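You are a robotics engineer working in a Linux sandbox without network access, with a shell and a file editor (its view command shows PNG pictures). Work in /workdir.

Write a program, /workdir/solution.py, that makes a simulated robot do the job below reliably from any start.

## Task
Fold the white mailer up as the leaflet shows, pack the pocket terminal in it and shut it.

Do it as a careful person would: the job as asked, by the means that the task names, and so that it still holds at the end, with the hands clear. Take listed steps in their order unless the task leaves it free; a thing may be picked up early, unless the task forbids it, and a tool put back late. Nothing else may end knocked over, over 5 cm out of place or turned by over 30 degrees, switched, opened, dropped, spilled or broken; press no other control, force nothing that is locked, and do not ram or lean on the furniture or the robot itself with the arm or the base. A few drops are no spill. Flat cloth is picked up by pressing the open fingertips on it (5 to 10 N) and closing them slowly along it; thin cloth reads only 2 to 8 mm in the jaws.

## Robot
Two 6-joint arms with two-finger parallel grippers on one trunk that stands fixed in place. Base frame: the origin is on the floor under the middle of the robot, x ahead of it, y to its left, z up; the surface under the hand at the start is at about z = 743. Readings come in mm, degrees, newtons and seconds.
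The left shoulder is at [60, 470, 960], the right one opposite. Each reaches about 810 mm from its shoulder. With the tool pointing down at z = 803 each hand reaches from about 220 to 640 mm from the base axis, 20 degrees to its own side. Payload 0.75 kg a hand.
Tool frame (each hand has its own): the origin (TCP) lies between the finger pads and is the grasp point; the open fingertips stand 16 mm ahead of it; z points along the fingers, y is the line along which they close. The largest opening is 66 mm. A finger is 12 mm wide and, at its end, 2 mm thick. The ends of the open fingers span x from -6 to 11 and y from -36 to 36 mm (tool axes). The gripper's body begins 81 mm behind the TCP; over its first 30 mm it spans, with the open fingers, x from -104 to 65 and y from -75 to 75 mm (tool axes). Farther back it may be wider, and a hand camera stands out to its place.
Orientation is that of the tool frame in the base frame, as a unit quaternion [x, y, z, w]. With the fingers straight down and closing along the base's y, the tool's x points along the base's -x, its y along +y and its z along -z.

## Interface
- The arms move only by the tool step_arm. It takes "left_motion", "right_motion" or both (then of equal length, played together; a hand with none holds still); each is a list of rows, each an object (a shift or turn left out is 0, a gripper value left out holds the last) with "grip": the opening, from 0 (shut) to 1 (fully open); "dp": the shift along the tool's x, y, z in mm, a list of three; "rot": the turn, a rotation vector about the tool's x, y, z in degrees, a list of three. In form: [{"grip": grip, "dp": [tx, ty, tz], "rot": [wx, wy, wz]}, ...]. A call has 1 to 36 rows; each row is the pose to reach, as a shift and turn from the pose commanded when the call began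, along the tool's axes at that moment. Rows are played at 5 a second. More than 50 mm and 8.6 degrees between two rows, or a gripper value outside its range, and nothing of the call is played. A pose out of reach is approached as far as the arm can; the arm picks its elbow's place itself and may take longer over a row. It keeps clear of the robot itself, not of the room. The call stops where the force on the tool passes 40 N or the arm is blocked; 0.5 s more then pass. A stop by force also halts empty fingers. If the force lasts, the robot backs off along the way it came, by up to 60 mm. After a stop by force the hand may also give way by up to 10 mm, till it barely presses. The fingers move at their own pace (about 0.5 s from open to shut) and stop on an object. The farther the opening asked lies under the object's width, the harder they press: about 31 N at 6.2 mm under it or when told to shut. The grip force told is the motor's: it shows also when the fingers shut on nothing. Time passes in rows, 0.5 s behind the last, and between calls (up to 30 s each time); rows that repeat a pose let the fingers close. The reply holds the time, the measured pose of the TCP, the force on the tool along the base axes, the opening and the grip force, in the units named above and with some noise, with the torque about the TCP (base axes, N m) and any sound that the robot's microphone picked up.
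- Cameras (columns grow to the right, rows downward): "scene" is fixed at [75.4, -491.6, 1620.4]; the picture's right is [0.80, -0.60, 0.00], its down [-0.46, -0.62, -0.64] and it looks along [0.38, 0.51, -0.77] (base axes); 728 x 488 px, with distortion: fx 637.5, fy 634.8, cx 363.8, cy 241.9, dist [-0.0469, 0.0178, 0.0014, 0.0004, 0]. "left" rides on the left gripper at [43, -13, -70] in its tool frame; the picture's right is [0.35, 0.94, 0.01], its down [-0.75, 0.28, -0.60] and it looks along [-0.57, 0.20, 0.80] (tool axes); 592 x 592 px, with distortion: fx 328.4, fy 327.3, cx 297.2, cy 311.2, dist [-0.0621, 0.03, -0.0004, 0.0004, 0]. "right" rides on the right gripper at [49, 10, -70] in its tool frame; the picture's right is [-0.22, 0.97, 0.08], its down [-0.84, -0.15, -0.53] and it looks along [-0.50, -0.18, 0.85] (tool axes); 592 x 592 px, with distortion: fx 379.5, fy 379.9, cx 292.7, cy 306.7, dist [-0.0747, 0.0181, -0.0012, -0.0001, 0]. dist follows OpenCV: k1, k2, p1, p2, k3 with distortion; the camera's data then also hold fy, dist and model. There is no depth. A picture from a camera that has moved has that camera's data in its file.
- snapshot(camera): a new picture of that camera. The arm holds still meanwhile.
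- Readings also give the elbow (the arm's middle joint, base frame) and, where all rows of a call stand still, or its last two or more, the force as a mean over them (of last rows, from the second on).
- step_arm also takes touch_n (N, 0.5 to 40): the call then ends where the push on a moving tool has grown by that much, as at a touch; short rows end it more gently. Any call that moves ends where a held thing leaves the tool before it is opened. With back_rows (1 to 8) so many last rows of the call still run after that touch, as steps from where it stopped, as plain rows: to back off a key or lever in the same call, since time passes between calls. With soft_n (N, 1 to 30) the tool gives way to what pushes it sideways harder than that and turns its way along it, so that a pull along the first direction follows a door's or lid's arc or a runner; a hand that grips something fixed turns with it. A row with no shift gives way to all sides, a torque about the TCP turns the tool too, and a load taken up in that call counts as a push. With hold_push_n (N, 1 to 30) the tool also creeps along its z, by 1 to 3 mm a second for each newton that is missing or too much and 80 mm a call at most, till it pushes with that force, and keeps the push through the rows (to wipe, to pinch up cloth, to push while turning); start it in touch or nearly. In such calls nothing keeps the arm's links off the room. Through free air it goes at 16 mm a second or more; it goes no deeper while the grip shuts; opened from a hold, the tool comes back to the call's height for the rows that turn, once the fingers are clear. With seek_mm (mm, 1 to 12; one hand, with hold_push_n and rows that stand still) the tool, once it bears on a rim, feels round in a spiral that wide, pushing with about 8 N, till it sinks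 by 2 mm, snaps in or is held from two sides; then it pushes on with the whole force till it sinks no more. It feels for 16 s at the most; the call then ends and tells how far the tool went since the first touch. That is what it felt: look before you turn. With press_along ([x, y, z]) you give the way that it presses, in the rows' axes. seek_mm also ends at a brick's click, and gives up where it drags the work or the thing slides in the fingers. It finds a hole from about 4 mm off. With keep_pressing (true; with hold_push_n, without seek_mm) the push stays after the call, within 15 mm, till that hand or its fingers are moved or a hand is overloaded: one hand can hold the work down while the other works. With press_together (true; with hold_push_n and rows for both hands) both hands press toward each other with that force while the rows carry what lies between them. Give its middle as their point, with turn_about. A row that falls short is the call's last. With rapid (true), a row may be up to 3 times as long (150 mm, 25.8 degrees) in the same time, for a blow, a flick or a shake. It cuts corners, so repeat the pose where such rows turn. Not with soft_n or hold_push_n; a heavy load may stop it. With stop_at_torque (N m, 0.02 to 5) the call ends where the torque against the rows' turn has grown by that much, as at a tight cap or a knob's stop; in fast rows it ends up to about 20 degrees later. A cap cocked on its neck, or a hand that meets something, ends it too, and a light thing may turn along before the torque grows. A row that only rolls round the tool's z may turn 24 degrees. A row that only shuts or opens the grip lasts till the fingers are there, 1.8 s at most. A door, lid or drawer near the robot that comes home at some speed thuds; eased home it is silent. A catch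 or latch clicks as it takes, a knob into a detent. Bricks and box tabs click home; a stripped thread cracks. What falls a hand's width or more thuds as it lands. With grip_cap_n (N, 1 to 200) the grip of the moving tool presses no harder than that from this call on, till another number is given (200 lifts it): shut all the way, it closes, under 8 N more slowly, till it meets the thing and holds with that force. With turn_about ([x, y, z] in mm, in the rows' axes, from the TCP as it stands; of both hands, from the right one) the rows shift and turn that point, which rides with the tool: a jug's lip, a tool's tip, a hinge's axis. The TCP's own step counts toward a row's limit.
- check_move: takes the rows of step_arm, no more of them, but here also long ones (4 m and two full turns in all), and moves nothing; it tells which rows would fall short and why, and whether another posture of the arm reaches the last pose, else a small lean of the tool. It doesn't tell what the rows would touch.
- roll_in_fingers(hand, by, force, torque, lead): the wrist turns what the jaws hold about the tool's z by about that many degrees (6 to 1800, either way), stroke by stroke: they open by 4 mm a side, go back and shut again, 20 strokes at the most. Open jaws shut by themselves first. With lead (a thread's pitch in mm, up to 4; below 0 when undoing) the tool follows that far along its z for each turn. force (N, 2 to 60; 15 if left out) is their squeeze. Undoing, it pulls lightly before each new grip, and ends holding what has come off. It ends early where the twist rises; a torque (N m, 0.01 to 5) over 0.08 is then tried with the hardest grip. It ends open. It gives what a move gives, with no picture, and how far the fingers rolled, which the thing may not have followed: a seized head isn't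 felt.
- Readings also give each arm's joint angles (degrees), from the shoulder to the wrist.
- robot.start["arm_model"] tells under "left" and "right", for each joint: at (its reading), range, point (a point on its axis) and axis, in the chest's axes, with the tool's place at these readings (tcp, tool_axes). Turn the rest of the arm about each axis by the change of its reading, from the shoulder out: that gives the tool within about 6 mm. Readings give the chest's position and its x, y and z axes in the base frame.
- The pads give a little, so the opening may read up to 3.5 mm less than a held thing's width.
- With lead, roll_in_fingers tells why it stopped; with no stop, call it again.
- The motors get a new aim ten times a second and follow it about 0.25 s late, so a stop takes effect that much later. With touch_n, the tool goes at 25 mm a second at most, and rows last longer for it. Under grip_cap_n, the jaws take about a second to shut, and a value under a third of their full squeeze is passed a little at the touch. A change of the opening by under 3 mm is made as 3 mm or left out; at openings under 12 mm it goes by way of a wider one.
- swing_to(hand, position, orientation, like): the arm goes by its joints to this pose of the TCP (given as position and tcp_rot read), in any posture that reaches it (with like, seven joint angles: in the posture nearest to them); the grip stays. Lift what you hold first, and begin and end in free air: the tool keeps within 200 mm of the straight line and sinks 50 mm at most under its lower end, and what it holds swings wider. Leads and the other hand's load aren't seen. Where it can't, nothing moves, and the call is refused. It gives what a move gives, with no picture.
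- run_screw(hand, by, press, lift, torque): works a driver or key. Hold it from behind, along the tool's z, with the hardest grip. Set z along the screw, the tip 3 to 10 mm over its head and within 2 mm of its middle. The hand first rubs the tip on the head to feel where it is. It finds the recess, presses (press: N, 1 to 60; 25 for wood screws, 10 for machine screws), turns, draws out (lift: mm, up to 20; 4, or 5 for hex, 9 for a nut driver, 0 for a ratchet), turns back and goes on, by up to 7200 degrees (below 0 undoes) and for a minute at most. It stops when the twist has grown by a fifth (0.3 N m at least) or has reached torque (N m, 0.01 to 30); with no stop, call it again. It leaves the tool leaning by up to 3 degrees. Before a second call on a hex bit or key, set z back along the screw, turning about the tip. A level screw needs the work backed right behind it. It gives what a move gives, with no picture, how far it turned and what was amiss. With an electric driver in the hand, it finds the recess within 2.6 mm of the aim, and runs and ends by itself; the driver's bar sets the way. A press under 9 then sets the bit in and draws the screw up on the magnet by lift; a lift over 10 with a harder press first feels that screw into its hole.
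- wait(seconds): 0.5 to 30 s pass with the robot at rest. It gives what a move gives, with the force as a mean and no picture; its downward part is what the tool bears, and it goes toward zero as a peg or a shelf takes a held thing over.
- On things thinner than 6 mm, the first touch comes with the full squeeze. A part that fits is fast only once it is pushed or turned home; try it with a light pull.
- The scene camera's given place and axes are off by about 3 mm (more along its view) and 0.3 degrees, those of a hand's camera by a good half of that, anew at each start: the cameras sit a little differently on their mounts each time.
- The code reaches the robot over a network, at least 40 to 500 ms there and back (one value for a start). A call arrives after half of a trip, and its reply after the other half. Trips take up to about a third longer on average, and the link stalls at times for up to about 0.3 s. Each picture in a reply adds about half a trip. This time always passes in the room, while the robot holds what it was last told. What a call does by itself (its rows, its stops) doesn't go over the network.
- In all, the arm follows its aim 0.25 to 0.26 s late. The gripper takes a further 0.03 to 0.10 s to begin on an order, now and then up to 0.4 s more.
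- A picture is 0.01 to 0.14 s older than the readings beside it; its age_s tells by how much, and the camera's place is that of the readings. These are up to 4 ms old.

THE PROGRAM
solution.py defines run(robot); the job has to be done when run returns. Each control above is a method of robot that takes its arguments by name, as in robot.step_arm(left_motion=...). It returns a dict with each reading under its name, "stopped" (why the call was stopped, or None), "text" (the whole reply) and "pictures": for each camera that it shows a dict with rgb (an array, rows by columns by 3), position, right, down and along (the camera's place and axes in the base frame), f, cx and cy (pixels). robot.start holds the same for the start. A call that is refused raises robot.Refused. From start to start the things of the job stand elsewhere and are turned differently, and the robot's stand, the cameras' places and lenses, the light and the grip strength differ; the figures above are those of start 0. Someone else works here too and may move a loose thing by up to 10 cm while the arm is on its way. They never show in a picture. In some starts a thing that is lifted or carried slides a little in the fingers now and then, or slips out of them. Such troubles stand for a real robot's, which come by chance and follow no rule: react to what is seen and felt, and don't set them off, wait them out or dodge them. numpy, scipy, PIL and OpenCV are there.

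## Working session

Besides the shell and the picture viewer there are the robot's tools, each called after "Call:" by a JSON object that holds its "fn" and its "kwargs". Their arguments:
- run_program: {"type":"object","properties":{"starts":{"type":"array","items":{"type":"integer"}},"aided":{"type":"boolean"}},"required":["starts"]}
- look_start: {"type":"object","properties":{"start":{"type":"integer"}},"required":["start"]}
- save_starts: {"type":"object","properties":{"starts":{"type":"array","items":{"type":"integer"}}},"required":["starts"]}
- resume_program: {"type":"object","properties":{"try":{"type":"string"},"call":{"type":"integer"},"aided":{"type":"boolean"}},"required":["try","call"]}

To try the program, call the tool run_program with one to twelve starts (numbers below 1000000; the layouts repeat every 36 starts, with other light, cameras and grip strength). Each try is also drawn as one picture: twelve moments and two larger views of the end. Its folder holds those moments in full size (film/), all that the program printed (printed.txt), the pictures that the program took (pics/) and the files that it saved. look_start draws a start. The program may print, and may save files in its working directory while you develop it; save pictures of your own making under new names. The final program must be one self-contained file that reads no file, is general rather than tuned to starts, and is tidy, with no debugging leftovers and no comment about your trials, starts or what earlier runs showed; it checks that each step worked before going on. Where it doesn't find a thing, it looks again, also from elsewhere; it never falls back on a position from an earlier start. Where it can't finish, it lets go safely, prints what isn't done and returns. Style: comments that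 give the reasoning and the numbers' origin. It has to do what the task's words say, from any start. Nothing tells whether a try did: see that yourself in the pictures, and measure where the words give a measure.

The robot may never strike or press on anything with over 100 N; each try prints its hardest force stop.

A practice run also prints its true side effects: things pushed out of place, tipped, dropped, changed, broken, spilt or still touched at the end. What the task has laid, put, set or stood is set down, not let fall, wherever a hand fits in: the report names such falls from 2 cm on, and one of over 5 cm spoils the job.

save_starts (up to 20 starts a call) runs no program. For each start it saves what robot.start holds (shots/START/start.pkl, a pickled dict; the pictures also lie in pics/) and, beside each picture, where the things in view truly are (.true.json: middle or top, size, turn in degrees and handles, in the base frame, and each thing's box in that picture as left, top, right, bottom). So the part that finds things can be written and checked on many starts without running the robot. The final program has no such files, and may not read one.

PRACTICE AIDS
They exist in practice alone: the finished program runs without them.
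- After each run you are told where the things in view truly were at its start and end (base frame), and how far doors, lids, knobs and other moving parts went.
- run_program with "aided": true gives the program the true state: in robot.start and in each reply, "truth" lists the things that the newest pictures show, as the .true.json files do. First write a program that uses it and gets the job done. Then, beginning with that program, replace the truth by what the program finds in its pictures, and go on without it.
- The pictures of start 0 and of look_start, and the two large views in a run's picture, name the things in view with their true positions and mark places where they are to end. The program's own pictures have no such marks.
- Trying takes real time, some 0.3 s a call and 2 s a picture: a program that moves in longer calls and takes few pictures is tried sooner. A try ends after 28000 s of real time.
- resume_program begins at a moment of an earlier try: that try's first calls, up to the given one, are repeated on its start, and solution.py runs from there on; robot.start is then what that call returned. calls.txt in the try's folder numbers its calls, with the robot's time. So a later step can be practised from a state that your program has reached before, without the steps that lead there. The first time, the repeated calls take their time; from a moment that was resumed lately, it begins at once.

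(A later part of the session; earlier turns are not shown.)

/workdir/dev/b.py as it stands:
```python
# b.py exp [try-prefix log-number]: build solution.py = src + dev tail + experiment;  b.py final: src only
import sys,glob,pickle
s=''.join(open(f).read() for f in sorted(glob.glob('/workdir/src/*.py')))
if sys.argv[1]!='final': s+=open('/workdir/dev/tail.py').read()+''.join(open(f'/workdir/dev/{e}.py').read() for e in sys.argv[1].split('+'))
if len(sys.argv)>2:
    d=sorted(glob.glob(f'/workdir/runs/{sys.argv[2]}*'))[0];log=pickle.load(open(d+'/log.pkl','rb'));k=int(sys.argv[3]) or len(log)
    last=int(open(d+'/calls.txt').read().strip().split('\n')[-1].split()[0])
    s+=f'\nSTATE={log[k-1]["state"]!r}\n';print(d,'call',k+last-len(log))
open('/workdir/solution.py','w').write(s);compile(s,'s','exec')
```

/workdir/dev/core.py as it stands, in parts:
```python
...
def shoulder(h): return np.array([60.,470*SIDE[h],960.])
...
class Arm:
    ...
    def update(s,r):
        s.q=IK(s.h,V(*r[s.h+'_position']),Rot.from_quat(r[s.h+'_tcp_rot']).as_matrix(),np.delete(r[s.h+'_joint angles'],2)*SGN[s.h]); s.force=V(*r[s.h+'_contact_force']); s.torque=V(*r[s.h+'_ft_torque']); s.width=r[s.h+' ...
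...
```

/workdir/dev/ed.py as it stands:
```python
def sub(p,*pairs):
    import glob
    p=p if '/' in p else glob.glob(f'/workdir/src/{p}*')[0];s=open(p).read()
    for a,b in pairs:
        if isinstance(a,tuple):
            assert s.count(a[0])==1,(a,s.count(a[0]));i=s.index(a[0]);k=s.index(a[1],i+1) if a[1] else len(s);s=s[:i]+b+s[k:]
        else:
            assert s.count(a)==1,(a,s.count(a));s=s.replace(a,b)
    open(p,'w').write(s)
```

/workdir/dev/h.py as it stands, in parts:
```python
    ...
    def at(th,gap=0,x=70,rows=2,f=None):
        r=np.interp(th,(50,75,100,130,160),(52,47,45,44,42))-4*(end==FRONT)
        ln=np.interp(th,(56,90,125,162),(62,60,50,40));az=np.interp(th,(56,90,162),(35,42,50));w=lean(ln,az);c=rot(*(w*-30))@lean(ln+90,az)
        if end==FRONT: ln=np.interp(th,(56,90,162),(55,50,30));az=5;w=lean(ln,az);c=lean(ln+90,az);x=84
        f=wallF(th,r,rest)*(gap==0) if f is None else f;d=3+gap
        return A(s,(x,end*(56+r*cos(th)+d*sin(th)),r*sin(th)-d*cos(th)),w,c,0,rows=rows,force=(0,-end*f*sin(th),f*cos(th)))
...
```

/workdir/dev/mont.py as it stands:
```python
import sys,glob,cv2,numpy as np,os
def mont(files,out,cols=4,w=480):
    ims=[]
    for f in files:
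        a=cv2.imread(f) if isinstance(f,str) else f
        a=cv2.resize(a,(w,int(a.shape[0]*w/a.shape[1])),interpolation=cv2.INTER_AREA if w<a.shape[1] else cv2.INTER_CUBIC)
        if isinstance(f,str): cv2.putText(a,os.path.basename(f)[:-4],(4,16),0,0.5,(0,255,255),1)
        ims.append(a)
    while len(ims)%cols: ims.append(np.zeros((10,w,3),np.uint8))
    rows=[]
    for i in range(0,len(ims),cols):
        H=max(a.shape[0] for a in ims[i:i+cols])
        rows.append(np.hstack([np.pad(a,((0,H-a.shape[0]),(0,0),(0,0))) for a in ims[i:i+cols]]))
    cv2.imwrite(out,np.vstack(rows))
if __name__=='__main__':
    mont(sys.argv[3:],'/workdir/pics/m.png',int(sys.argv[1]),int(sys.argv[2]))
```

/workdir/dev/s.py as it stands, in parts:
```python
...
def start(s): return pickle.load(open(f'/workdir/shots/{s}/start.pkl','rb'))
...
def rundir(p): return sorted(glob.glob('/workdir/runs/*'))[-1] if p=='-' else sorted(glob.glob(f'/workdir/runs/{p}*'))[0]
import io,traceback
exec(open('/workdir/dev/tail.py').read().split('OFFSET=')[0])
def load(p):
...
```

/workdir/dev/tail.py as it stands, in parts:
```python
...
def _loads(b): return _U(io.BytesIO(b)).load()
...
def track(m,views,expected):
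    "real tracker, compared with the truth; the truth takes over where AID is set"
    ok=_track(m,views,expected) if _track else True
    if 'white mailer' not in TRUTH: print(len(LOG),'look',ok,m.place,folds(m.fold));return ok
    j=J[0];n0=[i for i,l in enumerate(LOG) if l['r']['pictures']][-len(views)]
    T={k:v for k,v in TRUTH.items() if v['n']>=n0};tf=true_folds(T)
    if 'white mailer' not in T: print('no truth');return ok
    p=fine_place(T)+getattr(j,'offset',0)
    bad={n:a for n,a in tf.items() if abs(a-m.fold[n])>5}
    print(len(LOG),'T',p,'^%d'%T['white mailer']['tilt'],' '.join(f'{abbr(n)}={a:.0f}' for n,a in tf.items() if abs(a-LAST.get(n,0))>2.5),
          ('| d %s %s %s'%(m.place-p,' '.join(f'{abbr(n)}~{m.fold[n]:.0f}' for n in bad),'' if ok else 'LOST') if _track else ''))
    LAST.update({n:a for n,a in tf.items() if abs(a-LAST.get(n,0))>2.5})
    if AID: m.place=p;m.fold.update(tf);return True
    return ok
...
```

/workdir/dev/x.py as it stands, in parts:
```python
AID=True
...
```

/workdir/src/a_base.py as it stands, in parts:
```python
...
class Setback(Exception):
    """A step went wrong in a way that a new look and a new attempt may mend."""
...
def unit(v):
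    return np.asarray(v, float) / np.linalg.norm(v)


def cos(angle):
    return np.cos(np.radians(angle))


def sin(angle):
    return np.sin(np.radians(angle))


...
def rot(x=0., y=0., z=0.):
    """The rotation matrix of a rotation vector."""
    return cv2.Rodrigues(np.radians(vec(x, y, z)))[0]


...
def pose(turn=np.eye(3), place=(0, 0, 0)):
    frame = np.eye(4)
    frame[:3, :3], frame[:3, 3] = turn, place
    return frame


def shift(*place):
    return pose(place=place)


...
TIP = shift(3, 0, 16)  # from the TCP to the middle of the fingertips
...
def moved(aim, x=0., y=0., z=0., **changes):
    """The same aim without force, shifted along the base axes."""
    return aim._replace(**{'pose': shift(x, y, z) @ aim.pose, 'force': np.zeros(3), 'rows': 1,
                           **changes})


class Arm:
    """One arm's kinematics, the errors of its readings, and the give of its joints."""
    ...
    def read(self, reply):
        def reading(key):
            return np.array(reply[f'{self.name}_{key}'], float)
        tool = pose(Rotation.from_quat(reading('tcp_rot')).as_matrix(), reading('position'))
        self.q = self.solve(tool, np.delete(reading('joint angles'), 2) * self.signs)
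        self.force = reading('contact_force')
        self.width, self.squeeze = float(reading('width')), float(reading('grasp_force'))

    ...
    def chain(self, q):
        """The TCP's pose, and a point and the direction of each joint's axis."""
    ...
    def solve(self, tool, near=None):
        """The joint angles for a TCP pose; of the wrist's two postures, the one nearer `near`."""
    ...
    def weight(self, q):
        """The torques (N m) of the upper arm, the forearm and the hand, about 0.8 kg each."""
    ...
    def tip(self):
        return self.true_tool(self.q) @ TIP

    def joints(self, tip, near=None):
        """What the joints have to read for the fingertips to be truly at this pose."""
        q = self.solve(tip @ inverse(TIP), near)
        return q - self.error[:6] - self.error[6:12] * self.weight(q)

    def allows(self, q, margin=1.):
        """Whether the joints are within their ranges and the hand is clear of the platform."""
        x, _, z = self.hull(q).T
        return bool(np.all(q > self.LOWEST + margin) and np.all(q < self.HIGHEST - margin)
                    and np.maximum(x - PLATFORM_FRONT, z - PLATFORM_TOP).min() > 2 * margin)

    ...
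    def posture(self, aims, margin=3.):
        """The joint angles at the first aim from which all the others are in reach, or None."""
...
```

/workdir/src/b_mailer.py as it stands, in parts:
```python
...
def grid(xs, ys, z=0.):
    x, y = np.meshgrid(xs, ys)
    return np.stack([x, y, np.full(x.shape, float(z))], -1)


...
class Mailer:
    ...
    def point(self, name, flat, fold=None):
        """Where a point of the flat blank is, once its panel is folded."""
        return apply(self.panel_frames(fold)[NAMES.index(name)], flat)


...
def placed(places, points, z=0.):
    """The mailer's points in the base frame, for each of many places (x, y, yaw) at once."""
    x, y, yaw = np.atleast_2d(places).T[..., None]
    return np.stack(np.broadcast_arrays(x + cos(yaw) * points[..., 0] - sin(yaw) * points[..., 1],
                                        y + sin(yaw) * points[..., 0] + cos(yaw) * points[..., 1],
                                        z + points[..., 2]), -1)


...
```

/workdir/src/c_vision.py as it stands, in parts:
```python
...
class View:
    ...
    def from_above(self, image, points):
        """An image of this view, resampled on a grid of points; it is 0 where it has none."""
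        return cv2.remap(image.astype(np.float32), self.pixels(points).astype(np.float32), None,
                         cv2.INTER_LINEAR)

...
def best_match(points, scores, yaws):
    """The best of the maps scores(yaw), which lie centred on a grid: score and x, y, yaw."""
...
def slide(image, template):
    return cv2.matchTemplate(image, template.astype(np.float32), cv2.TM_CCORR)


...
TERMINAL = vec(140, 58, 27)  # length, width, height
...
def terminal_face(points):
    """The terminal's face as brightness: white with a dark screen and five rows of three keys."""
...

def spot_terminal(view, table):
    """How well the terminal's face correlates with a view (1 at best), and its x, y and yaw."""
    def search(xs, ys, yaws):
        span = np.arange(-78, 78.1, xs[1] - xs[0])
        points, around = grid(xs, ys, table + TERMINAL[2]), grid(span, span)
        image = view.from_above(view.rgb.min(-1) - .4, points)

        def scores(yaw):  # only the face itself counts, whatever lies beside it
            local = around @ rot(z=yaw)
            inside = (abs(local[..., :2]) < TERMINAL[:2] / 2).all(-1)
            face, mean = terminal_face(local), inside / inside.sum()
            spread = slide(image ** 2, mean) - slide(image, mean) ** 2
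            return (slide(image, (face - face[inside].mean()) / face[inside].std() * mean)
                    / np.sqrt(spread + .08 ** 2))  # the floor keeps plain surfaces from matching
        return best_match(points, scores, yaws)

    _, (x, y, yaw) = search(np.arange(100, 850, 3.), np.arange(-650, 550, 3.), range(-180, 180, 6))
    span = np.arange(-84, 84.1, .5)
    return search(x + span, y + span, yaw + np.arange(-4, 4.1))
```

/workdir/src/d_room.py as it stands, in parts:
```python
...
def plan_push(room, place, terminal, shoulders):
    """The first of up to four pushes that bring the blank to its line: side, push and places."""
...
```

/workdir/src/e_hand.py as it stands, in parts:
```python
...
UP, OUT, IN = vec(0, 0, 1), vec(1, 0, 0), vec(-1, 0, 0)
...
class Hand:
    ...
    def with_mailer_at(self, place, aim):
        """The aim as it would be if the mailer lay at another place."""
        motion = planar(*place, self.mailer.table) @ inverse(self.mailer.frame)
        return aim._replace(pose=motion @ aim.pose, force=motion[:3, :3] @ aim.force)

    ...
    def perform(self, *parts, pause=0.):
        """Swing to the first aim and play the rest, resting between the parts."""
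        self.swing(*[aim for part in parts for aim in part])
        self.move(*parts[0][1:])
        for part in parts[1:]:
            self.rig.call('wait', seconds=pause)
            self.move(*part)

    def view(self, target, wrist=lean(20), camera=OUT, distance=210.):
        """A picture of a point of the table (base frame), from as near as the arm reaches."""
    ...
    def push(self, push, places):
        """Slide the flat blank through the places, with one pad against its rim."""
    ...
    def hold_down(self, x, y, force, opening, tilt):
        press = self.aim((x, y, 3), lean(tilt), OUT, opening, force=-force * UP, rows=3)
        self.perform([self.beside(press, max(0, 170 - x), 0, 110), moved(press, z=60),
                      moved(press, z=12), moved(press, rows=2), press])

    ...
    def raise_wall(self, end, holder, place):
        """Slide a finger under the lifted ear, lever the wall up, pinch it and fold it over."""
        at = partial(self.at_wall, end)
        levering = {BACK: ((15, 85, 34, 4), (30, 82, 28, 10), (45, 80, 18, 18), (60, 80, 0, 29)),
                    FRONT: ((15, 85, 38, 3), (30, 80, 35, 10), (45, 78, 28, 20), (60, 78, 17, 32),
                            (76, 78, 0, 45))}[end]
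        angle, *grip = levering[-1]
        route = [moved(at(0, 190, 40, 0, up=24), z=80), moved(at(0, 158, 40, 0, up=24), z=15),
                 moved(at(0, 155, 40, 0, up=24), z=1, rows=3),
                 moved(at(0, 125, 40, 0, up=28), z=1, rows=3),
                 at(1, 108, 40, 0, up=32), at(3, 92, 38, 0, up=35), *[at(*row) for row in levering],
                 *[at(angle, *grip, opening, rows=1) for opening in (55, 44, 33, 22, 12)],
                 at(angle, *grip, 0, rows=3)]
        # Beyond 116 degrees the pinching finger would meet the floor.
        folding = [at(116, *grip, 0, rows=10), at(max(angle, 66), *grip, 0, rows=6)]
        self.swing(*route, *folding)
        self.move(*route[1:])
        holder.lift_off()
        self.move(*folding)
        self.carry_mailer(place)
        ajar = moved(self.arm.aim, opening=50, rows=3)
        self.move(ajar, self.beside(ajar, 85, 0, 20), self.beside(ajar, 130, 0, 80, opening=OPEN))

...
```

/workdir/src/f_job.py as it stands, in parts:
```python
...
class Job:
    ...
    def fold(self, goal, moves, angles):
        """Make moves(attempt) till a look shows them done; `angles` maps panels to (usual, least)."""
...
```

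```bash
cd /workdir/dev && cat > e1.py <<'E'
from ed import sub
sub('e',("moved(at(0, 155, 40, 0, up=24), z=1, rows=3)","moved(at(0, 155, 40, 0, up=24), z=2.5, rows=3)"),
 ("moved(at(0, 125, 40, 0, up=28), z=1, rows=3)","moved(at(0, 125, 40, 0, up=28), z=3, rows=3)"),
 ("at(1, 108, 40, 0, up=32), at(3, 92, 38, 0, up=35)","at(5, 108, 40, 0, up=32), at(6, 92, 38, 0, up=35)"))
sub('c',(("def spot_terminal(view, table):",""),'''def spot_terminal(view, table):
    """How well the terminal's face correlates with a view (1 at best), and its x, y and yaw."""
    def search(xs, ys, yaws):
        span = np.arange(-78, 78.1, xs[1] - xs[0])
        points, around = grid(xs, ys, table + TERMINAL[2]), grid(span, span)
        shown = np.float32(view.from_above(np.ones_like(view.red), points) > .99)
        image = view.from_above(view.rgb.min(-1) - .4, points) * shown

        def scores(yaw):  # only the part of the face that is in the picture counts
            local = around @ rot(z=yaw)
            inside = (abs(local[..., :2]) < TERMINAL[:2] / 2).all(-1)
            face, weights = terminal_face(local), inside / inside.sum()
            share = np.maximum(slide(shown, weights), .01)

            def mean(picture, pattern=1.):
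                return slide(picture, pattern * weights) / share
            seen, drawn = mean(image), mean(shown, face)
            # The floor under the picture's variance keeps plain surfaces from matching.
            spread = (mean(image ** 2) - seen ** 2 + .08 ** 2) * (mean(shown, face ** 2) - drawn ** 2)
            return (share > .65) * (mean(image, face) - seen * drawn) / np.sqrt(abs(spread) + 1e-6)
        return best_match(points, scores, yaws)

    _, (x, y, yaw) = search(np.arange(100, 850, 3.), np.arange(-650, 700, 3.), range(-180, 180, 6))
    span = np.arange(-84, 84.1, .5)
    return search(x + span, y + span, yaw + np.arange(-4, 4.1))
'''))
sub('/workdir/dev/tail.py',("    if AID: m.place=p;m.fold.update(tf);return True","    if AID: m.place=p;m.fold.update({**({} if _track else expected),**tf});return True"))
E
python e1.py; grep -n "def raise_wall" -A22 h.py | head -50; cat > t2.py <<'E'
exec(open('s.py').read())
for r in ('047_start1','047_start24'):
  for n,mk,T,j,w in load(r)[:22]:
    t0=time.time();v=mk();s,p=spot_terminal(v,j.mailer.table);t=[x for k,x in T.items() if 'terminal' in k]
    print(n,v.arm.name,'%.2f'%s,p,t and (t[0]['centre'],t[0]['yaw']),'%.1fs'%(time.time()-t0))
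E
python t2.py
```

```text
25:def raise_wall(j,s,end,to=None):
26-    S=lambda *a,**k:spat(j,s,end,*a,**k)
27-    P=((15,85,34,4),(30,82,28,10),(45,80,18,18),(60,80,0,29)) if end==BACK else((15,85,38,3),(30,80,35,10),(45,78,28,20),(60,78,17,32),(76,78,0,45))
28-    j.rig.swing(s,S(0,190,40,0,r=24,dz=70),*[S(*a) for a in P],S(116,*P[-1][1:],0))
29-    j.move(s,S(0,158,40,0,r=24,dz=15),S(0,156,40,0,r=24,dz=4,rows=3),S(0,125,40,0,r=28,dz=3,rows=3));sh(j,s)
30-    j.move(s,S(1,108,40,0,r=32),S(3,92,38,0,r=35),*[S(*a) for a in P]);sh(j,s);tr(j,s)
31-    th,x,_,be=P[-1]
32-    j.move(s,*[S(th,x,0,be,op,rows=1) for op in(55,44,33,22,12)],S(th,x,0,be,0,rows=3));sh(j,s);tr(j,s)
33-    unhold(j,-s);tr(j,s)
34-    j.move(s,S(116,x,0,be,0,rows=10));sh(j,s);tr(j,s)
35-    j.move(s,S(max(th,66),x,0,be,0,rows=6))
36-    if to is not None:
37-        j.move(s,moved(j.arms[s].aim,z=5));j.mailer.place=vec(*to);a=S(66,x,0,be,0);j.move(s,moved(a,z=5,rows=6),moved(a,rows=2));sh(j,s);tr(j,s)
38-    th=max(th,64)
39-    a=moved(S(th,x,0,be,0),opening=50);j.move(s,a._replace(rows=3),off(j,s,a,85,0,20),off(j,s,a,130,0,80))
40-def overfold(j,s,end,target,rest):
41-    A=j.aim
42-    def at(th,gap=0,x=70,rows=2,f=None):
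43-        r=np.interp(th,(50,75,100,130,160),(52,47,45,44,42))-4*(end==FRONT)
44-        ln=np.interp(th,(56,90,125,162),(62,60,50,40));az=np.interp(th,(56,90,162),(35,42,50));w=lean(ln,az);c=rot(*(w*-30))@lean(ln+90,az)
45-        if end==FRONT: ln=np.interp(th,(56,90,162),(55,50,30));az=5;w=lean(ln,az);c=lean(ln+90,az);x=84
46-        f=wallF(th,r,rest)*(gap==0) if f is None else f;d=3+gap
47-        return A(s,(x,end*(56+r*cos(th)+d*sin(th)),r*sin(th)-d*cos(th)),w,c,0,rows=rows,force=(0,-end*f*sin(th),f*cos(th)))
3 scene 0.87 [410.  -91.5 -55. ] ([419.0, -98.0, 752.0], -144.0) 0.4s
5 right 0.86 [ 424.  -109.5  -54. ] ([419.0, -98.0, 752.0], -144.0) 0.4s
7 right 0.48 [ 507.  -382.5  -20. ] ([419.0, -98.0, 752.0], -144.0) 0.4s
9 left 0.90 [415. -99. -54.] ([419.0, -98.0, 752.0], -144.0) 0.4s
11 left 0.54 [ 353.5  145.  -170. ] ([419.0, -98.0, 752.0], -144.0) 0.4s
14 right 0.53 [557.5 218.5 -14. ] ([419.0, -98.0, 752.0], -144.0) 0.4s
16 right 0.49 [ 262.   410.5 -176. ] ([419.0, -98.0, 752.0], -144.0) 0.4s
18 right 0.50 [283.5 159.    4. ] ([419.0, -98.0, 752.0], -144.0) 0.4s
21 left 0.57 [570. 263. -10.] ([419.0, -98.0, 752.0], -144.0) 0.4s
23 left 0.47 [349.5 117.   94. ] ([419.0, -98.0, 752.0], -144.0) 0.4s
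25 left 0.67 [ 423.5 -113.5  -55. ] ([419.0, -98.0, 752.0], -144.0) 0.4s
27 scene 0.87 [410.  -91.5 -55. ] ([419.0, -98.0, 752.0], -144.0) 0.3s
28 scene 0.86 [420.  -93.5 -54. ] ([419.0, -98.0, 752.0], -144.0) 0.4s
31 right 0.83 [422.  -95.5 -55. ] ([419.0, -98.0, 752.0], -144.0) 0.4s
33 scene 0.86 [420.  -93.5 -54. ] ([419.0, -98.0, 752.0], -144.0) 0.4s
36 right 0.83 [421.5 -95.  -55. ] ([419.0, -98.0, 752.0], -144.0) 0.4s
38 scene 0.86 [420.  -93.5 -54. ] ([419.0, -98.0, 752.0], -144.0) 0.4s
41 right 0.83 [422. -95. -55.] ([419.0, -98.0, 752.0], -144.0) 0.4s
43 scene 0.86 [420.  -93.5 -54. ] ([419.0, -98.0, 752.0], -144.0) 0.4s
46 right 0.83 [422.  -95.5 -55. ] ([419.0, -98.0, 752.0], -144.0) 0.4s
3 scene 0.77 [ 383.  -165.5    2. ] ([376.0, -177.0, 760.0], -89.0) 0.3s
5 right 0.90 [ 391. -177.    5.] ([376.0, -177.0, 760.0], -89.0) 0.4s
7 right 0.92 [ 367.5 -177.5    6. ] ([376.0, -177.0, 760.0], -89.0) 0.3s
9 left 0.92 [ 380.  -164.5    0. ] ([376.0, -177.0, 760.0], -89.0) 0.4s
11 left 0.50 [ 493.   244.5 -149. ] ([376.0, -177.0, 760.0], -89.0) 0.4s
14 right 0.55 [528.  15.  -3.] ([376.0, -177.0, 760.0], -89.0) 0.4s
16 right 0.54 [ 488.  -53. -176.] ([376.0, -177.0, 760.0], -89.0) 0.4s
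18 right 0.49 [536.  -79.5 -34. ] ([376.0, -177.0, 760.0], -89.0) 0.3s
21 left 0.59 [ 382. -221.   -4.] ([376.0, -177.0, 760.0], -89.0) 0.4s
23 left 0.54 [322.5 -84.5 -86. ] ([376.0, -177.0, 760.0], -89.0) 0.4s
25 left 0.65 [ 369.  -160.5    0. ] ([376.0, -177.0, 760.0], -89.0) 0.4s
27 scene 0.77 [ 383.  -165.5    2. ] ([376.0, -177.0, 760.0], -89.0) 0.3s
28 scene 0.77 [ 387.5 -173.     3. ] ([376.0, -177.0, 760.0], -89.0) 0.3s
31 right 0.90 [ 377. -183.    1.] ([376.0, -177.0, 760.0], -89.0) 0.4s
33 right 0.87 [ 377.  -182.5    1. ] ([376.0, -177.0, 760.0], -89.0) 0.3s
38 scene 0.76 [ 363.5 -338.5    1. ] ([352.0, -342.0, 759.0], -90.0) 0.4s
40 left 0.70 [ 354.  -345.5    0. ] ([352.0, -342.0, 759.0], -90.0) 0.4s
42 right 0.46 [ 511.    50.5 -184. ] ([352.0, -342.0, 759.0], -90.0) 0.4s
43 scene 0.76 [ 363.5 -338.     1. ] ([352.0, -342.0, 759.0], -90.0) 0.4s
48 left 0.70 [ 353.5 -347.     0. ] ([352.0, -342.0, 759.0], -90.0) 0.4s
50 right 0.58 [ 553.     5.5 -182. ] ([352.0, -342.0, 759.0], -90.0) 0.3s
51 scene 0.75 [ 363.5 -338.5    1. ] ([352.0, -342.0, 759.0], -90.0) 0.3s
```

```bash
cd /workdir/dev; python b.py x
```

```text
(no output)
```

Call:
{"fn": "run_program", "kwargs": {"starts": [0,1,13], "aided": true}}

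```text
start 0: the program ran to its end; ended at 177 s after 111 calls; force stops 14, the hardest at 54 N; side effects: none; picture: runs/048_start0/film.png
truly, at the start (base frame, mm): white mailer middle [321.0, -31.0, 744.0], turned -92.0 degrees; pocket terminal middle [590.0, -297.0, 756.0], turned 93.0 degrees; white mailer inside top [325.0, -31.0, 745.0], turned -92.0 degrees; white mailer right inner wall middle [316.0, -209.0, 744.0], turned to 0.0 degrees (shut 90.0, open 0.0); white mailer right wall top middle [317.0, -181.0, 744.0], turned to 0.0 degrees (shut 90.0, open 0.0); white mailer left outer wall middle [325.0, 91.0, 744.0], turned to 0.0 degrees (shut 90.0, open 0.0); white mailer left back ear middle [405.0, 85.0, 744.0], turned to 0.0 degrees (shut 90.0, open 0.0); white mailer right outer wall middle [318.0, -153.0, 744.0], turned to 0.0 degrees (shut 90.0, open 0.0); white mailer left wall top middle [326.0, 120.0, 744.0], turned to 0.0 degrees (shut 90.0, open 0.0); white mailer back wall middle [404.0, -33.0, 744.0], turned to -0.0 degrees (shut 90.0, open 0.0); white mailer right back ear middle [399.0, -151.0, 744.0], turned to 0.0 degrees (shut 90.0, open 0.0); white mailer left inner wall middle [327.0, 147.0, 744.0], turned to 0.0 degrees (shut 90.0, open 0.0); white mailer left front ear middle [244.0, 89.0, 744.0], turned to -0.0 degrees (shut 90.0, open 0.0); white mailer front wall middle [240.0, -28.0, 744.0], turned to 0.0 degrees (shut 90.0, open 0.0); white mailer left lid wing middle [490.0, 71.0, 744.0], turned to 0.0 degrees (shut 90.0, open 0.0); white mailer right front ear middle [238.0, -146.0, 744.0], turned to -0.0 degrees (shut 90.0, open 0.0)
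truly, at the end (base frame, mm): white mailer middle [321.0, -31.0, 744.0], turned -92.0 degrees; pocket terminal middle [590.0, -297.0, 756.0], turned 93.0 degrees; white mailer inside top [325.0, -31.0, 745.0], turned -92.0 degrees; white mailer right inner wall middle [316.0, -209.0, 744.0], turned to 0.0 degrees (shut 90.0, open 0.0); white mailer right wall top middle [317.0, -181.0, 744.0], turned to 0.0 degrees (shut 90.0, open 0.0); white mailer right outer wall middle [318.0, -153.0, 744.0], turned to 0.0 degrees (shut 90.0, open 0.0); white mailer right back ear middle [399.0, -151.0, 744.0], turned to 0.0 degrees (shut 90.0, open 0.0); white mailer right front ear middle [238.0, -146.0, 744.0], turned to -0.0 degrees (shut 90.0, open 0.0); stripe reader middle [261.0, -553.0, 747.0], turned -34.0 degrees; flat battery middle [468.0, -536.0, 748.0], turned -43.0 degrees; round speaker middle [307.0, -593.0, 747.0], turned -73.0 degrees; white mailer right lid wing middle [483.0, -142.0, 744.0], turned to 0.0 degrees (shut 90.0, open 0.0); white mailer back wall middle [404.0, -33.0, 744.0], turned to -0.0 degrees (shut 90.0, open 0.0); white mailer front wall middle [240.0, -28.0, 744.0], turned to 0.0 degrees (shut 90.0, open 0.0); aerial frame middle [272.0, -666.0, 748.0], turned -96.0 degrees; white mailer lid middle [484.0, -35.0, 744.0], turned to -0.0 degrees (shut 90.0, open 0.0)
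truly, parts that move: white mailer right inner wall turns from 90 (shut) to 0 (open) degrees: 0 at the start, 0 to 0 on the way, 0 at the end; white mailer right wall top turns from 90 (shut) to 0 (open) degrees: 0 at the start, 0 to 0 on the way, 0 at the end; white mailer left outer wall turns from 90 (shut) to 0 (open) degrees: 0 at the start, 0 to 0 on the way, 0 at the end; white mailer left back ear turns from 90 (shut) to 0 (open) degrees: 0 at the start, 0 to 0 on the way, 0 at the end; white mailer right outer wall turns from 90 (shut) to 0 (open) degrees: 0 at the start, 0 to 0 on the way, 0 at the end; white mailer left wall top turns from 90 (shut) to 0 (open) degrees: 0 at the start, 0 to 0 on the way, 0 at the end; white mailer back wall turns from 90 (shut) to 0 (open) degrees: -0 at the start, -0 to -0 on the way, -0 at the end; white mailer right back ear turns from 90 (shut) to 0 (open) degrees: 0 at the start, 0 to 0 on the way, 0 at the end
ht arm was stopped: stopped in row 9 (right hand): the force on the tool passed its limit at 46 N (the readings are from after the stop); the commanded pose is now the measured one
bringing the blank between the hands: the right arm was stopped: stopped in row 9 (right hand): the force on the tool passed its limit at 48 N (the readings are from after the stop); the commanded pose is now the measured one
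bringing the blank between the hands: the right arm was stopped: stopped in row 9 (right hand): the force on the tool passed its limit at 54 N (the readings are from after the stop); the commanded pose is now the measured one
bringing the blank between the hands: the right arm was stopped: stopped in row 9 (right hand): the force on the tool passed its limit at 41 N (the readings are from after the stop); the commanded pose is now the measured one
bringing the blank between the hands: the right arm was stopped: stopped in row 9 (right hand): the force on the tool passed its limit at 50 N (the readings are from after the stop); the commanded pose is now the measured one
bringing the blank between the hands: the right arm was stopped: stopped in row 9 (right hand): the force on the tool passed its limit at 46 N (the readings are from after the stop); the commanded pose is now the measured one
bringing the blank between the hands: the right arm was stopped: stopped in row 9 (right hand): the force on the tool passed its limit at 52 N (the readings are from after the stop); the commanded pose is now the measured one
bringing the blank between the hands: the right arm was stopped: stopped in row 9 (right hand): the force on the tool passed its limit at 46 N (the readings are from after the stop); the commanded pose is now the measured one
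bringing the blank between the hands: the right arm was stopped: stopped in row 9 (right hand): the force on the tool passed its limit at 46 N (the readings are from after the stop); the commanded pose is now the measured one
bringing the blank between the hands: the right arm was stopped: stopped in row 9 (right hand): the force on the tool passed its limit at 52 N (the readings are from after the stop); the commanded pose is now the measured one
bringing the blank between the hands: the right arm was stopped: stopped in row 9 (right hand): the force on the tool passed its limit at 47 N (the readings are from after the stop); the commanded pose is now the measured one
111 UNFINISHED bringing the blank between the hands
cpu 22

start 1: the program ran to its end; ended at 222 s after 117 calls; force stops 13, the hardest at 49 N; side effects: none; picture: runs/048_start1/film.png
truly, at the start (base frame, mm): white mailer middle [397.0, 310.0, 739.0], turned -84.0 degrees; pocket terminal middle [419.0, -98.0, 752.0], turned -144.0 degrees; white mailer inside top [401.0, 310.0, 740.0], turned -84.0 degrees; white mailer right front ear middle [329.0, 184.0, 739.0], turned to -0.0 degrees (shut 90.0, open 0.0); white mailer right inner wall middle [415.0, 132.0, 739.0], turned to 0.0 degrees (shut 90.0, open 0.0); white mailer right wall top middle [412.0, 160.0, 739.0], turned to 0.0 degrees (shut 90.0, open 0.0); white mailer right outer wall middle [409.0, 188.0, 739.0], turned to 0.0 degrees (shut 90.0, open 0.0); white mailer front wall middle [315.0, 301.0, 739.0], turned to 0.0 degrees (shut 90.0, open 0.0); white mailer right back ear middle [489.0, 201.0, 739.0], turned to 0.0 degrees (shut 90.0, open 0.0); white mailer left front ear middle [304.0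, 418.0, 739.0], turned to -0.0 degrees (shut 90.0, open 0.0); white mailer left outer wall middle [384.0, 431.0, 739.0], turned to 0.0 degrees (shut 90.0, open 0.0); white mailer left wall top middle [381.0, 459.0, 739.0], turned to 0.0 degrees (shut 90.0, open 0.0); white mailer left inner wall middle [378.0, 487.0, 739.0], turned to 0.0 degrees (shut 90.0, open 0.0); white mailer back wall middle [478.0, 318.0, 739.0], turned to -0.0 degrees (shut 90.0, open 0.0); white mailer left back ear middle [464.0, 435.0, 739.0], turned to 0.0 degrees (shut 90.0, open 0.0); white mailer right lid wing middle [572.0, 221.0, 739.0], turned to 0.0 degrees (shut 90.0, open 0.0)
truly, at the end (base frame, mm): white mailer middle [298.0, 207.0, 739.0], turned -85.0 degrees; pocket terminal middle [566.0, -203.0, 752.0], turned -91.0 degrees; white mailer inside top [302.0, 207.0, 740.0], turned -85.0 degrees; white mailer left back ear middle [367.0, 332.0, 739.0], turned to -0.0 degrees (shut 90.0, open 0.0); white mailer left inner wall middle [281.0, 384.0, 739.0], turned to 0.0 degrees (shut 90.0, open 0.0); white mailer left wall top middle [284.0, 357.0, 739.0], turned to 0.0 degrees (shut 90.0, open 0.0); white mailer left outer wall middle [287.0, 328.0, 739.0], turned to 0.0 degrees (shut 90.0, open 0.0); white mailer left lid wing middle [452.0, 329.0, 739.0], turned to 0.0 degrees (shut 90.0, open 0.0); white mailer left front ear middle [207.0, 317.0, 739.0], turned to 0.0 degrees (shut 90.0, open 0.0); white mailer back wall middle [380.0, 215.0, 739.0], turned to -0.0 degrees (shut 90.0, open 0.0); white mailer lid middle [460.0, 223.0, 739.0], turned to 0.0 degrees (shut 90.0, open 0.0); white mailer front wall middle [217.0, 199.0, 739.0], turned to -0.0 degrees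 (shut 90.0, open 0.0); white mailer tuck flap middle [538.0, 230.0, 739.0], turned to 0.0 degrees (shut 90.0, open 0.0); aerial frame middle [460.0, -442.0, 743.0], turned -31.0 degrees; stripe reader middle [342.0, -385.0, 743.0], turned -74.0 degrees; round speaker middle [424.0, -347.0, 742.0], turned -118.0 degrees
truly, parts that move: white mailer right front ear turns from 90 (shut) to 0 (open) degrees: -0 at the start, -0 to -0 on the way, 0 at the end; white mailer right inner wall turns from 90 (shut) to 0 (open) degrees: 0 at the start, 0 to 0 on the way, 0 at the end; white mailer right wall top turns from 90 (shut) to 0 (open) degrees: 0 at the start, 0 to 0 on the way, 0 at the end; white mailer right outer wall turns from 90 (shut) to 0 (open) degrees: 0 at the start, 0 to 0 on the way, -0 at the end; white mailer front wall turns from 90 (shut) to 0 (open) degrees: 0 at the start, 0 to 0 on the way, -0 at the end; white mailer right back ear turns from 90 (shut) to 0 (open) degrees: 0 at the start, 0 to 0 on the way, 0 at the end; white mailer left front ear turns from 90 (shut) to 0 (open) degrees: -0 at the start, -0 to -0 on the way, 0 at the end; white mailer left outer wall turns from 90 (shut) to 0 (open) degrees: 0 at the start, 0 to 0 on the way, 0 at the end
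now the measured one
while the left hand withdrew, a place is out of the left arm's reach
bringing the blank between the hands: the left arm was stopped: stopped in row 10 (left hand): the force on the tool passed its limit at 48 N (the readings are from after the stop); the commanded pose is now the measured one
while the left hand withdrew, a place is out of the left arm's reach
bringing the blank between the hands: the left arm was stopped: stopped in row 11 (left hand): the force on the tool passed its limit at 46 N (the readings are from after the stop); the commanded pose is now the measured one
while the left hand withdrew, a place is out of the left arm's reach
bringing the blank between the hands: the left arm was stopped: stopped in row 10 (left hand): the force on the tool passed its limit at 48 N (the readings are from after the stop); the commanded pose is now the measured one
while the left hand withdrew, a place is out of the left arm's reach
bringing the blank between the hands: the left arm was stopped: stopped in row 10 (left hand): the force on the tool passed its limit at 48 N (the readings are from after the stop); the commanded pose is now the measured one
while the left hand withdrew, a place is out of the left arm's reach
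bringing the blank between the hands: the left arm was stopped: stopped in row 9 (left hand): the force on the tool passed its limit at 43 N (the readings are from after the stop); the commanded pose is now the measured one
while the left hand withdrew, a place is out of the left arm's reach
bringing the blank between the hands: the left arm was stopped: stopped in row 10 (left hand): the force on the tool passed its limit at 47 N (the readings are from after the stop); the commanded pose is now the measured one
while the left hand withdrew, a place is out of the left arm's reach
bringing the blank between the hands: the left arm was stopped: stopped in row 11 (left hand): the force on the tool passed its limit at 49 N (the readings are from after the stop); the commanded pose is now the measured one
while the left hand withdrew, a place is out of the left arm's reach
bringing the blank between the hands: the left arm was stopped: stopped in row 10 (left hand): the force on the tool passed its limit at 48 N (the readings are from after the stop); the commanded pose is now the measured one
while the left hand withdrew, a place is out of the left arm's reach
117 UNFINISHED bringing the blank between the hands
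cpu 23

start 13: the program ran to its end; ended at 292 s after 172 calls; force stops 0; side effects: none; picture: runs/048_start13/film.png
truly, at the start (base frame, mm): white mailer middle [278.0, 50.0, 732.0], turned -106.0 degrees; pocket terminal middle [392.0, -216.0, 745.0], turned 18.0 degrees; white mailer inside top [282.0, 49.0, 733.0], turned -106.0 degrees; white mailer left back ear middle [388.0, 142.0, 732.0], turned to 0.0 degrees (shut 90.0, open 0.0); white mailer left outer wall middle [311.0, 168.0, 732.0], turned to 0.0 degrees (shut 90.0, open 0.0); white mailer left wall top middle [319.0, 195.0, 732.0], turned to 0.0 degrees (shut 90.0, open 0.0); white mailer left lid wing middle [466.0, 108.0, 732.0], turned to 0.0 degrees (shut 90.0, open 0.0); white mailer left inner wall middle [327.0, 222.0, 732.0], turned to 0.0 degrees (shut 90.0, open 0.0); white mailer back wall middle [357.0, 28.0, 732.0], turned to -0.0 degrees (shut 90.0, open 0.0); white mailer lid middle [435.0, 6.0, 732.0], turned to -0.0 degrees (shut 90.0, open 0.0); white mailer left front ear middle [233.0, 186.0, 732.0], turned to -0.0 degrees (shut 90.0, open 0.0); white mailer right lid wing middle [408.0, -98.0, 732.0], turned to 0.0 degrees (shut 90.0, open 0.0); white mailer right back ear middle [323.0, -85.0, 732.0], turned to 0.0 degrees (shut 90.0, open 0.0); white mailer tuck flap middle [509.0, -16.0, 732.0], turned to -0.0 degrees (shut 90.0, open 0.0); white mailer front wall middle [199.0, 73.0, 732.0], turned to 0.0 degrees (shut 90.0, open 0.0); white mailer right inner wall middle [229.0, -121.0, 732.0], turned to 0.0 degrees (shut 90.0, open 0.0)
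truly, at the end (base frame, mm): white mailer middle [351.0, 55.0, 732.0], turned -88.0 degrees; pocket terminal middle [389.0, -347.0, 745.0], turned 89.0 degrees; white mailer inside top [355.0, 56.0, 733.0], turned -88.0 degrees; white mailer right inner wall middle [358.0, -123.0, 732.0], turned to 0.4 degrees (shut 90.0, open 0.0); white mailer right lid wing middle [412.0, -49.0, 841.0], turned to 0.0 degrees (shut 90.0, open 0.0); white mailer right wall top middle [357.0, -95.0, 732.0], turned to -0.4 degrees (shut 90.0, open 0.0); white mailer right back ear middle [416.0, -60.0, 757.0], turned to -9.9 degrees (shut 90.0, open 0.0); white mailer right front ear middle [290.0, -65.0, 755.0], turned to 10.6 degrees (shut 90.0, open 0.0); white mailer right outer wall middle [356.0, -67.0, 732.0], turned to 0.0 degrees (shut 90.0, open 0.0); round speaker middle [364.0, -502.0, 735.0], turned -92.0 degrees; white mailer left lid wing middle [403.0, 164.0, 841.0], turned to 1.2 degrees (shut 90.0, open 0.0); white mailer tuck flap middle [409.0, 58.0, 917.0], turned to 0.0 degrees (shut 90.0, open 0.0); white mailer lid middle [408.0, 58.0, 839.0], turned to 0.5 degrees (shut 90.0, open 0.0); flat battery middle [499.0, -501.0, 736.0], turned -106.0 degrees; white mailer back wall middle [407.0, 58.0, 758.0], turned to 89.1 degrees (shut 90.0, open 0.0); white mailer front wall middle [280.0, 52.0, 753.0], turned to 55.0 degrees (shut 90.0, open 0.0)
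truly, parts that move: white mailer left back ear turns from 90 (shut) to 0 (open) degrees: 0 at the start, -25.1 to 12.8 on the way, -5 at the end; white mailer left outer wall turns from 90 (shut) to 0 (open) degrees: 0 at the start, 0 to 0.4 on the way, 0 at the end; white mailer left wall top turns from 90 (shut) to 0 (open) degrees: 0 at the start, 0 to 1.3 on the way, 1.3 at the end; white mailer left lid wing turns from 90 (shut) to 0 (open) degrees: 0 at the start, -0.9 to 1.2 on the way, 1.2 at the end; white mailer left inner wall turns from 90 (shut) to 0 (open) degrees: 0 at the start, 0 to 1.3 on the way, 1.3 at the end; white mailer back wall turns from 90 (shut) to 0 (open) degrees: -0 at the start, -0 to 150.6 on the way, 89.1 at the end; white mailer lid turns from 90 (shut) to 0 (open) degrees: -0 at the start, -0.6 to 0.5 on the way, 0.5 at the end; white mailer left front ear turns from 90 (shut) to 0 (open) degrees: -0 at the start, -0 to -0 on the way, 0 at the end
27 cal [ 282.1   52.1 -105.7] [4.1 2.1] -1.1 7
43 T [ 282.1   52.1 -105.8] ^0  
51 T [288.1  71.1 -92.9] ^0  
79 cal [287.6  70.5 -93. ] [3.6 1.5] -1.0 20
95 T [356.6  54.5 -88.9] ^0 LBE=11 
110 T [356.6  55.5 -88.2] ^0 BW=47 RFE=11 
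122 T [354.6  56.5 -87.9] ^0 LBE=-5 RBE=-10 
standing the long walls upright: a place is out of the left arm's reach
132 T [354.6  56.5 -87.8] ^0 FW=55 BW=89 
standing the long walls upright: a place is out of the left arm's reach
147 T [354.6  56.5 -87.8] ^0  
standing the long walls upright: a place is out of the left arm's reach
162 T [354.6  56.5 -87.8] ^0  
standing the long walls upright: a place is out of the left arm's reach
172 UNFINISHED standing the long walls upright
cpu 11
```

```bash
cd /workdir/dev && cat > t3.py <<'E'
exec(open('s.py').read())
def stuck(arm,q,d):
    tool,points,axes=arm.chain(q);Jm=np.cross(axes,(tool@TIP)[:3,3]-points).T
    C=Jm@np.diag(np.radians(arm.SOFTNESS))@Jm.T/1000
    F=np.linalg.solve(C,d);return F,C
for r in ('047_start24','048_start0','048_start1','048_start13'):
    log=pickle.load(open(rundir(r)+'/log.pkl','rb'));n=0
    for i,l in enumerate(log):
        if l['control']=='step_arm' and 'push' in l['where']:
            n+=1
            if n>4: break
            j=_loads(log[i-1]['state']);side,push,places=plan_push(j.room,j.mailer.place,j.terminal,np.array([a.shoulder for a in j.rig.arms.values()]))
            a=j.rig.arms[side];p0=placed(j.mailer.place,push.point[None])[0,0];p1=placed(places[0],push.point[None])[0,0]
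            q=a.joints(shift(0,0,-110)@a.tip(),a.q);F,C=stuck(a,q,unit(p1-p0))
            print(r,i+1,a.name,'r %.0f'%np.linalg.norm(p0[:2]-a.shoulder[:2]),'radial %.2f'%(unit(p1-p0)[:2]@unit(p0[:2]-a.shoulder[:2])),'F/mm',np.round(F,2).tolist(),'ratio %.2f'%(np.linalg.norm(F[:2])/-F[2]),'STOP' if l['r']['stopped'] else 'ok',len(places),places[-1])
E
python t3.py; grep " T " ../runs/048_start1/printed.txt
```

```text
047_start24 46 left r 523 radial -0.99 F/mm [-1.15, 0.78, 0.88] ratio -1.58 ok 12 [ 258.4   25.6 -100.1]
047_start24 54 right r 501 radial 1.00 F/mm [1.14, 1.21, -1.17] ratio 1.42 ok 5 [272.1  53.9 -87.8]
048_start0 29 right r 343 radial 0.96 F/mm [0.79, 1.12, -1.52] ratio 0.90 STOP 8 [351.3  49.4 -87.8]
048_start0 35 right r 343 radial 0.96 F/mm [0.8, 1.13, -1.53] ratio 0.90 STOP 8 [351.3  49.4 -87.8]
048_start0 41 right r 343 radial 0.96 F/mm [0.8, 1.12, -1.52] ratio 0.91 STOP 8 [351.3  49.4 -87.8]
048_start0 47 right r 343 radial 0.96 F/mm [0.8, 1.13, -1.53] ratio 0.90 STOP 8 [351.3  49.4 -87.8]
048_start1 46 left r 532 radial -0.59 F/mm [-0.83, -0.2, 0.51] ratio -1.67 ok 12 [295.5 219.  -88.5]
048_start1 54 left r 312 radial 0.91 F/mm [0.97, -0.85, -1.54] ratio 0.84 STOP 12 [ 330.5  136.2 -105.3]
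048_start1 59 left r 312 radial 0.91 F/mm [0.96, -0.85, -1.54] ratio 0.84 STOP 12 [ 330.5  136.2 -105.3]
048_start1 64 left r 312 radial 0.91 F/mm [0.96, -0.85, -1.52] ratio 0.84 STOP 12 [ 330.5  136.2 -105.3]
048_start13 46 right r 497 radial 0.99 F/mm [1.14, 1.11, -1.17] ratio 1.36 ok 6 [294.6  63.2 -91.4]
43 T [398.6 313.4 -84.2] ^0  
51 T [297.6 217.4 -83.1] ^0  
```

```bash
cd /workdir/dev; cat > e1.py <<'E'
from ed import sub
sub('a',(('''    def order_for(self, aim, q):''','''    def route('''),'''    def levers(self, q):
        """For each joint, the torque (N m) that a newton at the fingertips makes, by base axis."""
        tool, points, axes = self.chain(q)
        return np.cross(axes, (tool @ TIP)[:3, 3] - points) / 1000

    def can_slide(self, q, way):
        """Whether fingertips slide this way on the table, or the soft arm digs them in instead."""
        levers = self.levers(q)
        stuck = np.linalg.solve(levers.T @ np.diag(self.SOFTNESS) @ levers, way)
        return np.linalg.norm(stuck[:2]) > -1.4 * stuck[2]  # their friction coefficient is about 1

    def order_for(self, aim, q):
        """The pose to order so that the soft joints end at q and exert the aim's force."""
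        self.sense = np.clip(self.sense + (q - self.planned) / .12, -1, 1)
        self.planned = q
        return self.tool(q + self.DEADBAND * self.sense - self.SAG * self.weight(q)
                         + self.SOFTNESS * (self.levers(q) @ aim.force))

'''))
sub('e',(('''    def push(self, push, places):''','''    def hold_down('''),'''    def push(self, push, places):
        """Slide the flat blank through the places, with shut fingertips on the table at its rim."""
        point, inward = push.point * (self.side, 1, 1), push.inward * (self.side, 1, 1)
        for tilt, camera in product((0, 12, 22, 32), (-inward, inward)):  # the fingertips trail
            def at(gap, z, force=0., rows=1):
                return self.aim(point - (gap + 5) * inward + (z + 5 * sin(tilt)) * UP,
                                cos(tilt) * UP + sin(tilt) * inward, camera, 0, None, -force * UP, rows)

            sliding = [self.with_mailer_at(place, at(0, 0, 3)) for place in places]
            route = [at(9, 110), at(9, 15, rows=4), at(9, 0, 3, 3), *sliding,
                     *[self.with_mailer_at(places[-1], aim)
                       for aim in (at(6, 0, rows=2), at(10, 15), at(10, 110))]]
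            if self.arm.posture(route) is not None and self.arm.can_slide(
                    self.arm.joints(route[2].pose), (sliding[0].pose - at(0, 0).pose)[:3, 3]):
                return self.perform(route)
        raise Setback(f'the {self.arm.name} arm has no posture for the push')

'''))
E
python e1.py; cat dry.py; cat > t4.py <<'E'
exec(open('s.py').read())
a=Arm(1,start(0))
for r in range(220,600,40):
    row=[]
    for ang in (0,30,60,80):
        d=rot(z=45+ang)@OUT;rr=[]
        for t in (0,12,22,32):
            z=-(cos(t)*UP+sin(t)*d);x=unit(-d-(-d@z)*z);P=pose(np.array([x,np.cross(z,x),z]).T,(60+r*cos(45),-470+r*sin(45),742))
            q=a.joints(P);L=a.levers(q);F=np.linalg.solve(L.T@np.diag(a.SOFTNESS)@L,d);rr.append('%5.1f%s'%(np.linalg.norm(F[:2])/-F[2],' ' if a.allows(q) else '*'))
        row.append(''.join(rr))
    print(r,' | '.join(row))
E
python t4.py
```

```text
# dry run of all folding steps at a work place: reach, clearance to table/platform/other hand/panels, footprint
import sys;sys.path.insert(0,'/workdir/dev')
import g,s as N,numpy as np,traceback
from s import *
W={};FOOT=[];CHECK=[True]
def where():
    w=[f.name for f in traceback.extract_stack() if f.filename=='<string>' and f.name not in('move','swing','turn_joints','park','perform','do','fold','attempt','step','<lambda>')];return w[-1] if w else ''
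def note(k,d,lim):
    if d<lim: k=(where(),*k);W[k]=min(W.get(k,99),round(d))
def check(P,act):
    j=g.j;Wd={s:g.world(s,a._replace(opening=round(a.opening/6)*6))[0] for s,a in P.items()}
    for k,v in Wd[act].items():
        FOOT.append((where(),apply(inverse(j.mailer.frame),v)))
        if k[0] not in 'tf' or k=='fore': note((act,k,'table'),v[:,2].min()-j.mailer.table,10);note((act,k,'plat'),g.hd(v,g.bx((-200,175),(-605,605),(813,833))),14)
    for k,v in Wd[-1].items():
        for n,w in Wd[1].items(): note((k,n),g.hd(v,w),20)
mv=Rig.move;tj=Rig.turn_joints;COUNT={};MARG={}
def move(self,arm,aims):
    act=-1 if arm.name=='left' else 1
    for r,q in arm.route(arm.aim,arm.planned,aims):
        m=np.minimum(q-arm.LOWEST,arm.HIGHEST-q)
        if (CHECK[0] or len(CHECK)>1) and m.min()<10: note((act,'joint',int(m.argmin())+1),m.min(),10)
        if abs(q[4])<10: note((act,'sing'),abs(q[4]),10)
        if CHECK[0]: check({act:r,-act:self.arms[-act].aim},act)
    mv(self,arm,aims)
def turn(self,arm,q):
    act=-1 if arm.name=='left' else 1
    if CHECK[0]:
        for r in np.linspace(arm.planned,q,8): check({act:arm.aim._replace(pose=arm.tool(r)@TIP),-act:self.arms[-act].aim},act)
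    tj(self,arm,q)
def call(self,c,**a):
    COUNT[c]=COUNT.get(c,0)+1
    for arm in self.arms.values(): arm.q=arm.planned;arm.width=arm.aim.opening or 58
    return dict(stopped=None,text='')
def look(self,e=None):
    self.mailer.fold.update(e or {});[h.view(apply(self.mailer.frame,(0,15,0))) for h in self.hands.values()]
def attempt(self,goal,step,attempts=1):
    if goal.split()[0] in('finding','putting','bringing','measuring'): return
    try: step(0)
    except Setback as e: W['FAIL',[f.name for f in traceback.extract_tb(e.__traceback__) if f.name not in('perform','swing','move')][-1],TAG[0]]=str(e).split()[-3][0];[self.rig.park(a) for a in self.rig.arms.values()]
TAG=[''];fo=Job.fold
def fold(self,goal,moves,angles):
    TAG[0]=abbr(list(angles)[0]);fo(self,goal,moves,angles);self.mailer.fold.update({k:v[0] for k,v in angles.items()});self.mailer.place=self.work_place.copy()
Job.fold=fold
Rig.move=move;Rig.turn_joints=turn;Rig.call=call;Rig.picture=lambda*a:None;Job.look=look;Job.attempt=attempt;Job.find_terminal=lambda*a:None
def dry(place,full=True,flat=None):
    W.clear();FOOT.clear();COUNT.clear();CHECK[0]=False
    j=g.j=Job(g.R0);j.arms=j.rig.arms;j.mailer.place=vec(*(flat or place));j.mailer.table=735;j.work_place=vec(*place);j.terminal=vec(400,-330,0)
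    for a in j.arms.values(): j.rig.park(a)
    j.look();CHECK[0]=full;j.do();print(place,COUNT if full else '',' '.join(f'{"/".join(map(str,k))}={v}' for k,v in W.items()))
if __name__=='__main__':
    dry((355,25,-90))
    for n in dict(FOOT):
        P=np.vstack([p for k,p in FOOT if k==n]);low=P[P[:,2]<38]
        print(n,'leaflet %.0f'%(P[:,1]-.73*P[:,2]).max(),'' if not len(low) else 'low |x|<%.0f y %.0f..%.0f'%(abs(low[:,0]).max(),low[:,1].min(),low[:,1].max()),end='; ')
220   0.6*  0.9*  2.1* 24.1  |   0.8*  1.2*  3.1*-23.6* |   1.8*  5.4* -9.4* -3.3* |   5.6* -4.4* -2.4* -2.0*
260   0.7*  1.0   1.7   4.1  |   0.8*  1.1*  2.0*  5.3* |   1.5*  2.7*  8.7*-12.3* |   4.5*-11.1* -3.7* -2.8*
300   0.8   1.0   1.6   2.8  |   0.9   1.1   1.7   3.0  |   1.4   1.9   3.4   9.4* |   3.8  56.1* -7.0* -4.2*
340   0.9   1.1   1.6   2.5  |   0.9   1.2   1.6   2.5  |   1.3   1.7   2.4   4.0  |   3.3   9.3 -29.4  -8.0 
380   1.0   1.3   1.7   2.4  |   1.0   1.3   1.7   2.3  |   1.3   1.6   2.1   2.9  |   2.9   5.4  16.6 -39.6 
420   1.1   1.4   1.8   2.4  |   1.1   1.4   1.8   2.3  |   1.3   1.6   1.9   2.5  |   2.7   4.0   7.0  15.6 
460   1.3   1.6   2.0   2.6  |   1.3   1.5   1.9   2.5  |   1.4   1.6   1.9   2.4  |   2.5   3.3   4.7   7.0 
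500   1.4   1.8   2.3   3.2* |   1.4   1.7   2.2   3.0* |   1.5   1.7   2.1   2.5  |   2.4   2.9   3.8   4.9 
540   1.6   2.0   2.7*  3.3* |   1.6   2.0   2.7*  3.1* |   1.7   1.9   2.3   3.0* |   2.3   2.8   3.3   4.1 
580   1.9   2.4*  2.7*  3.3* |   1.9   2.4*  2.7*  3.2* |   1.9   2.4*  2.7*  3.0* |   2.4   2.8   3.3*  4.2*
```

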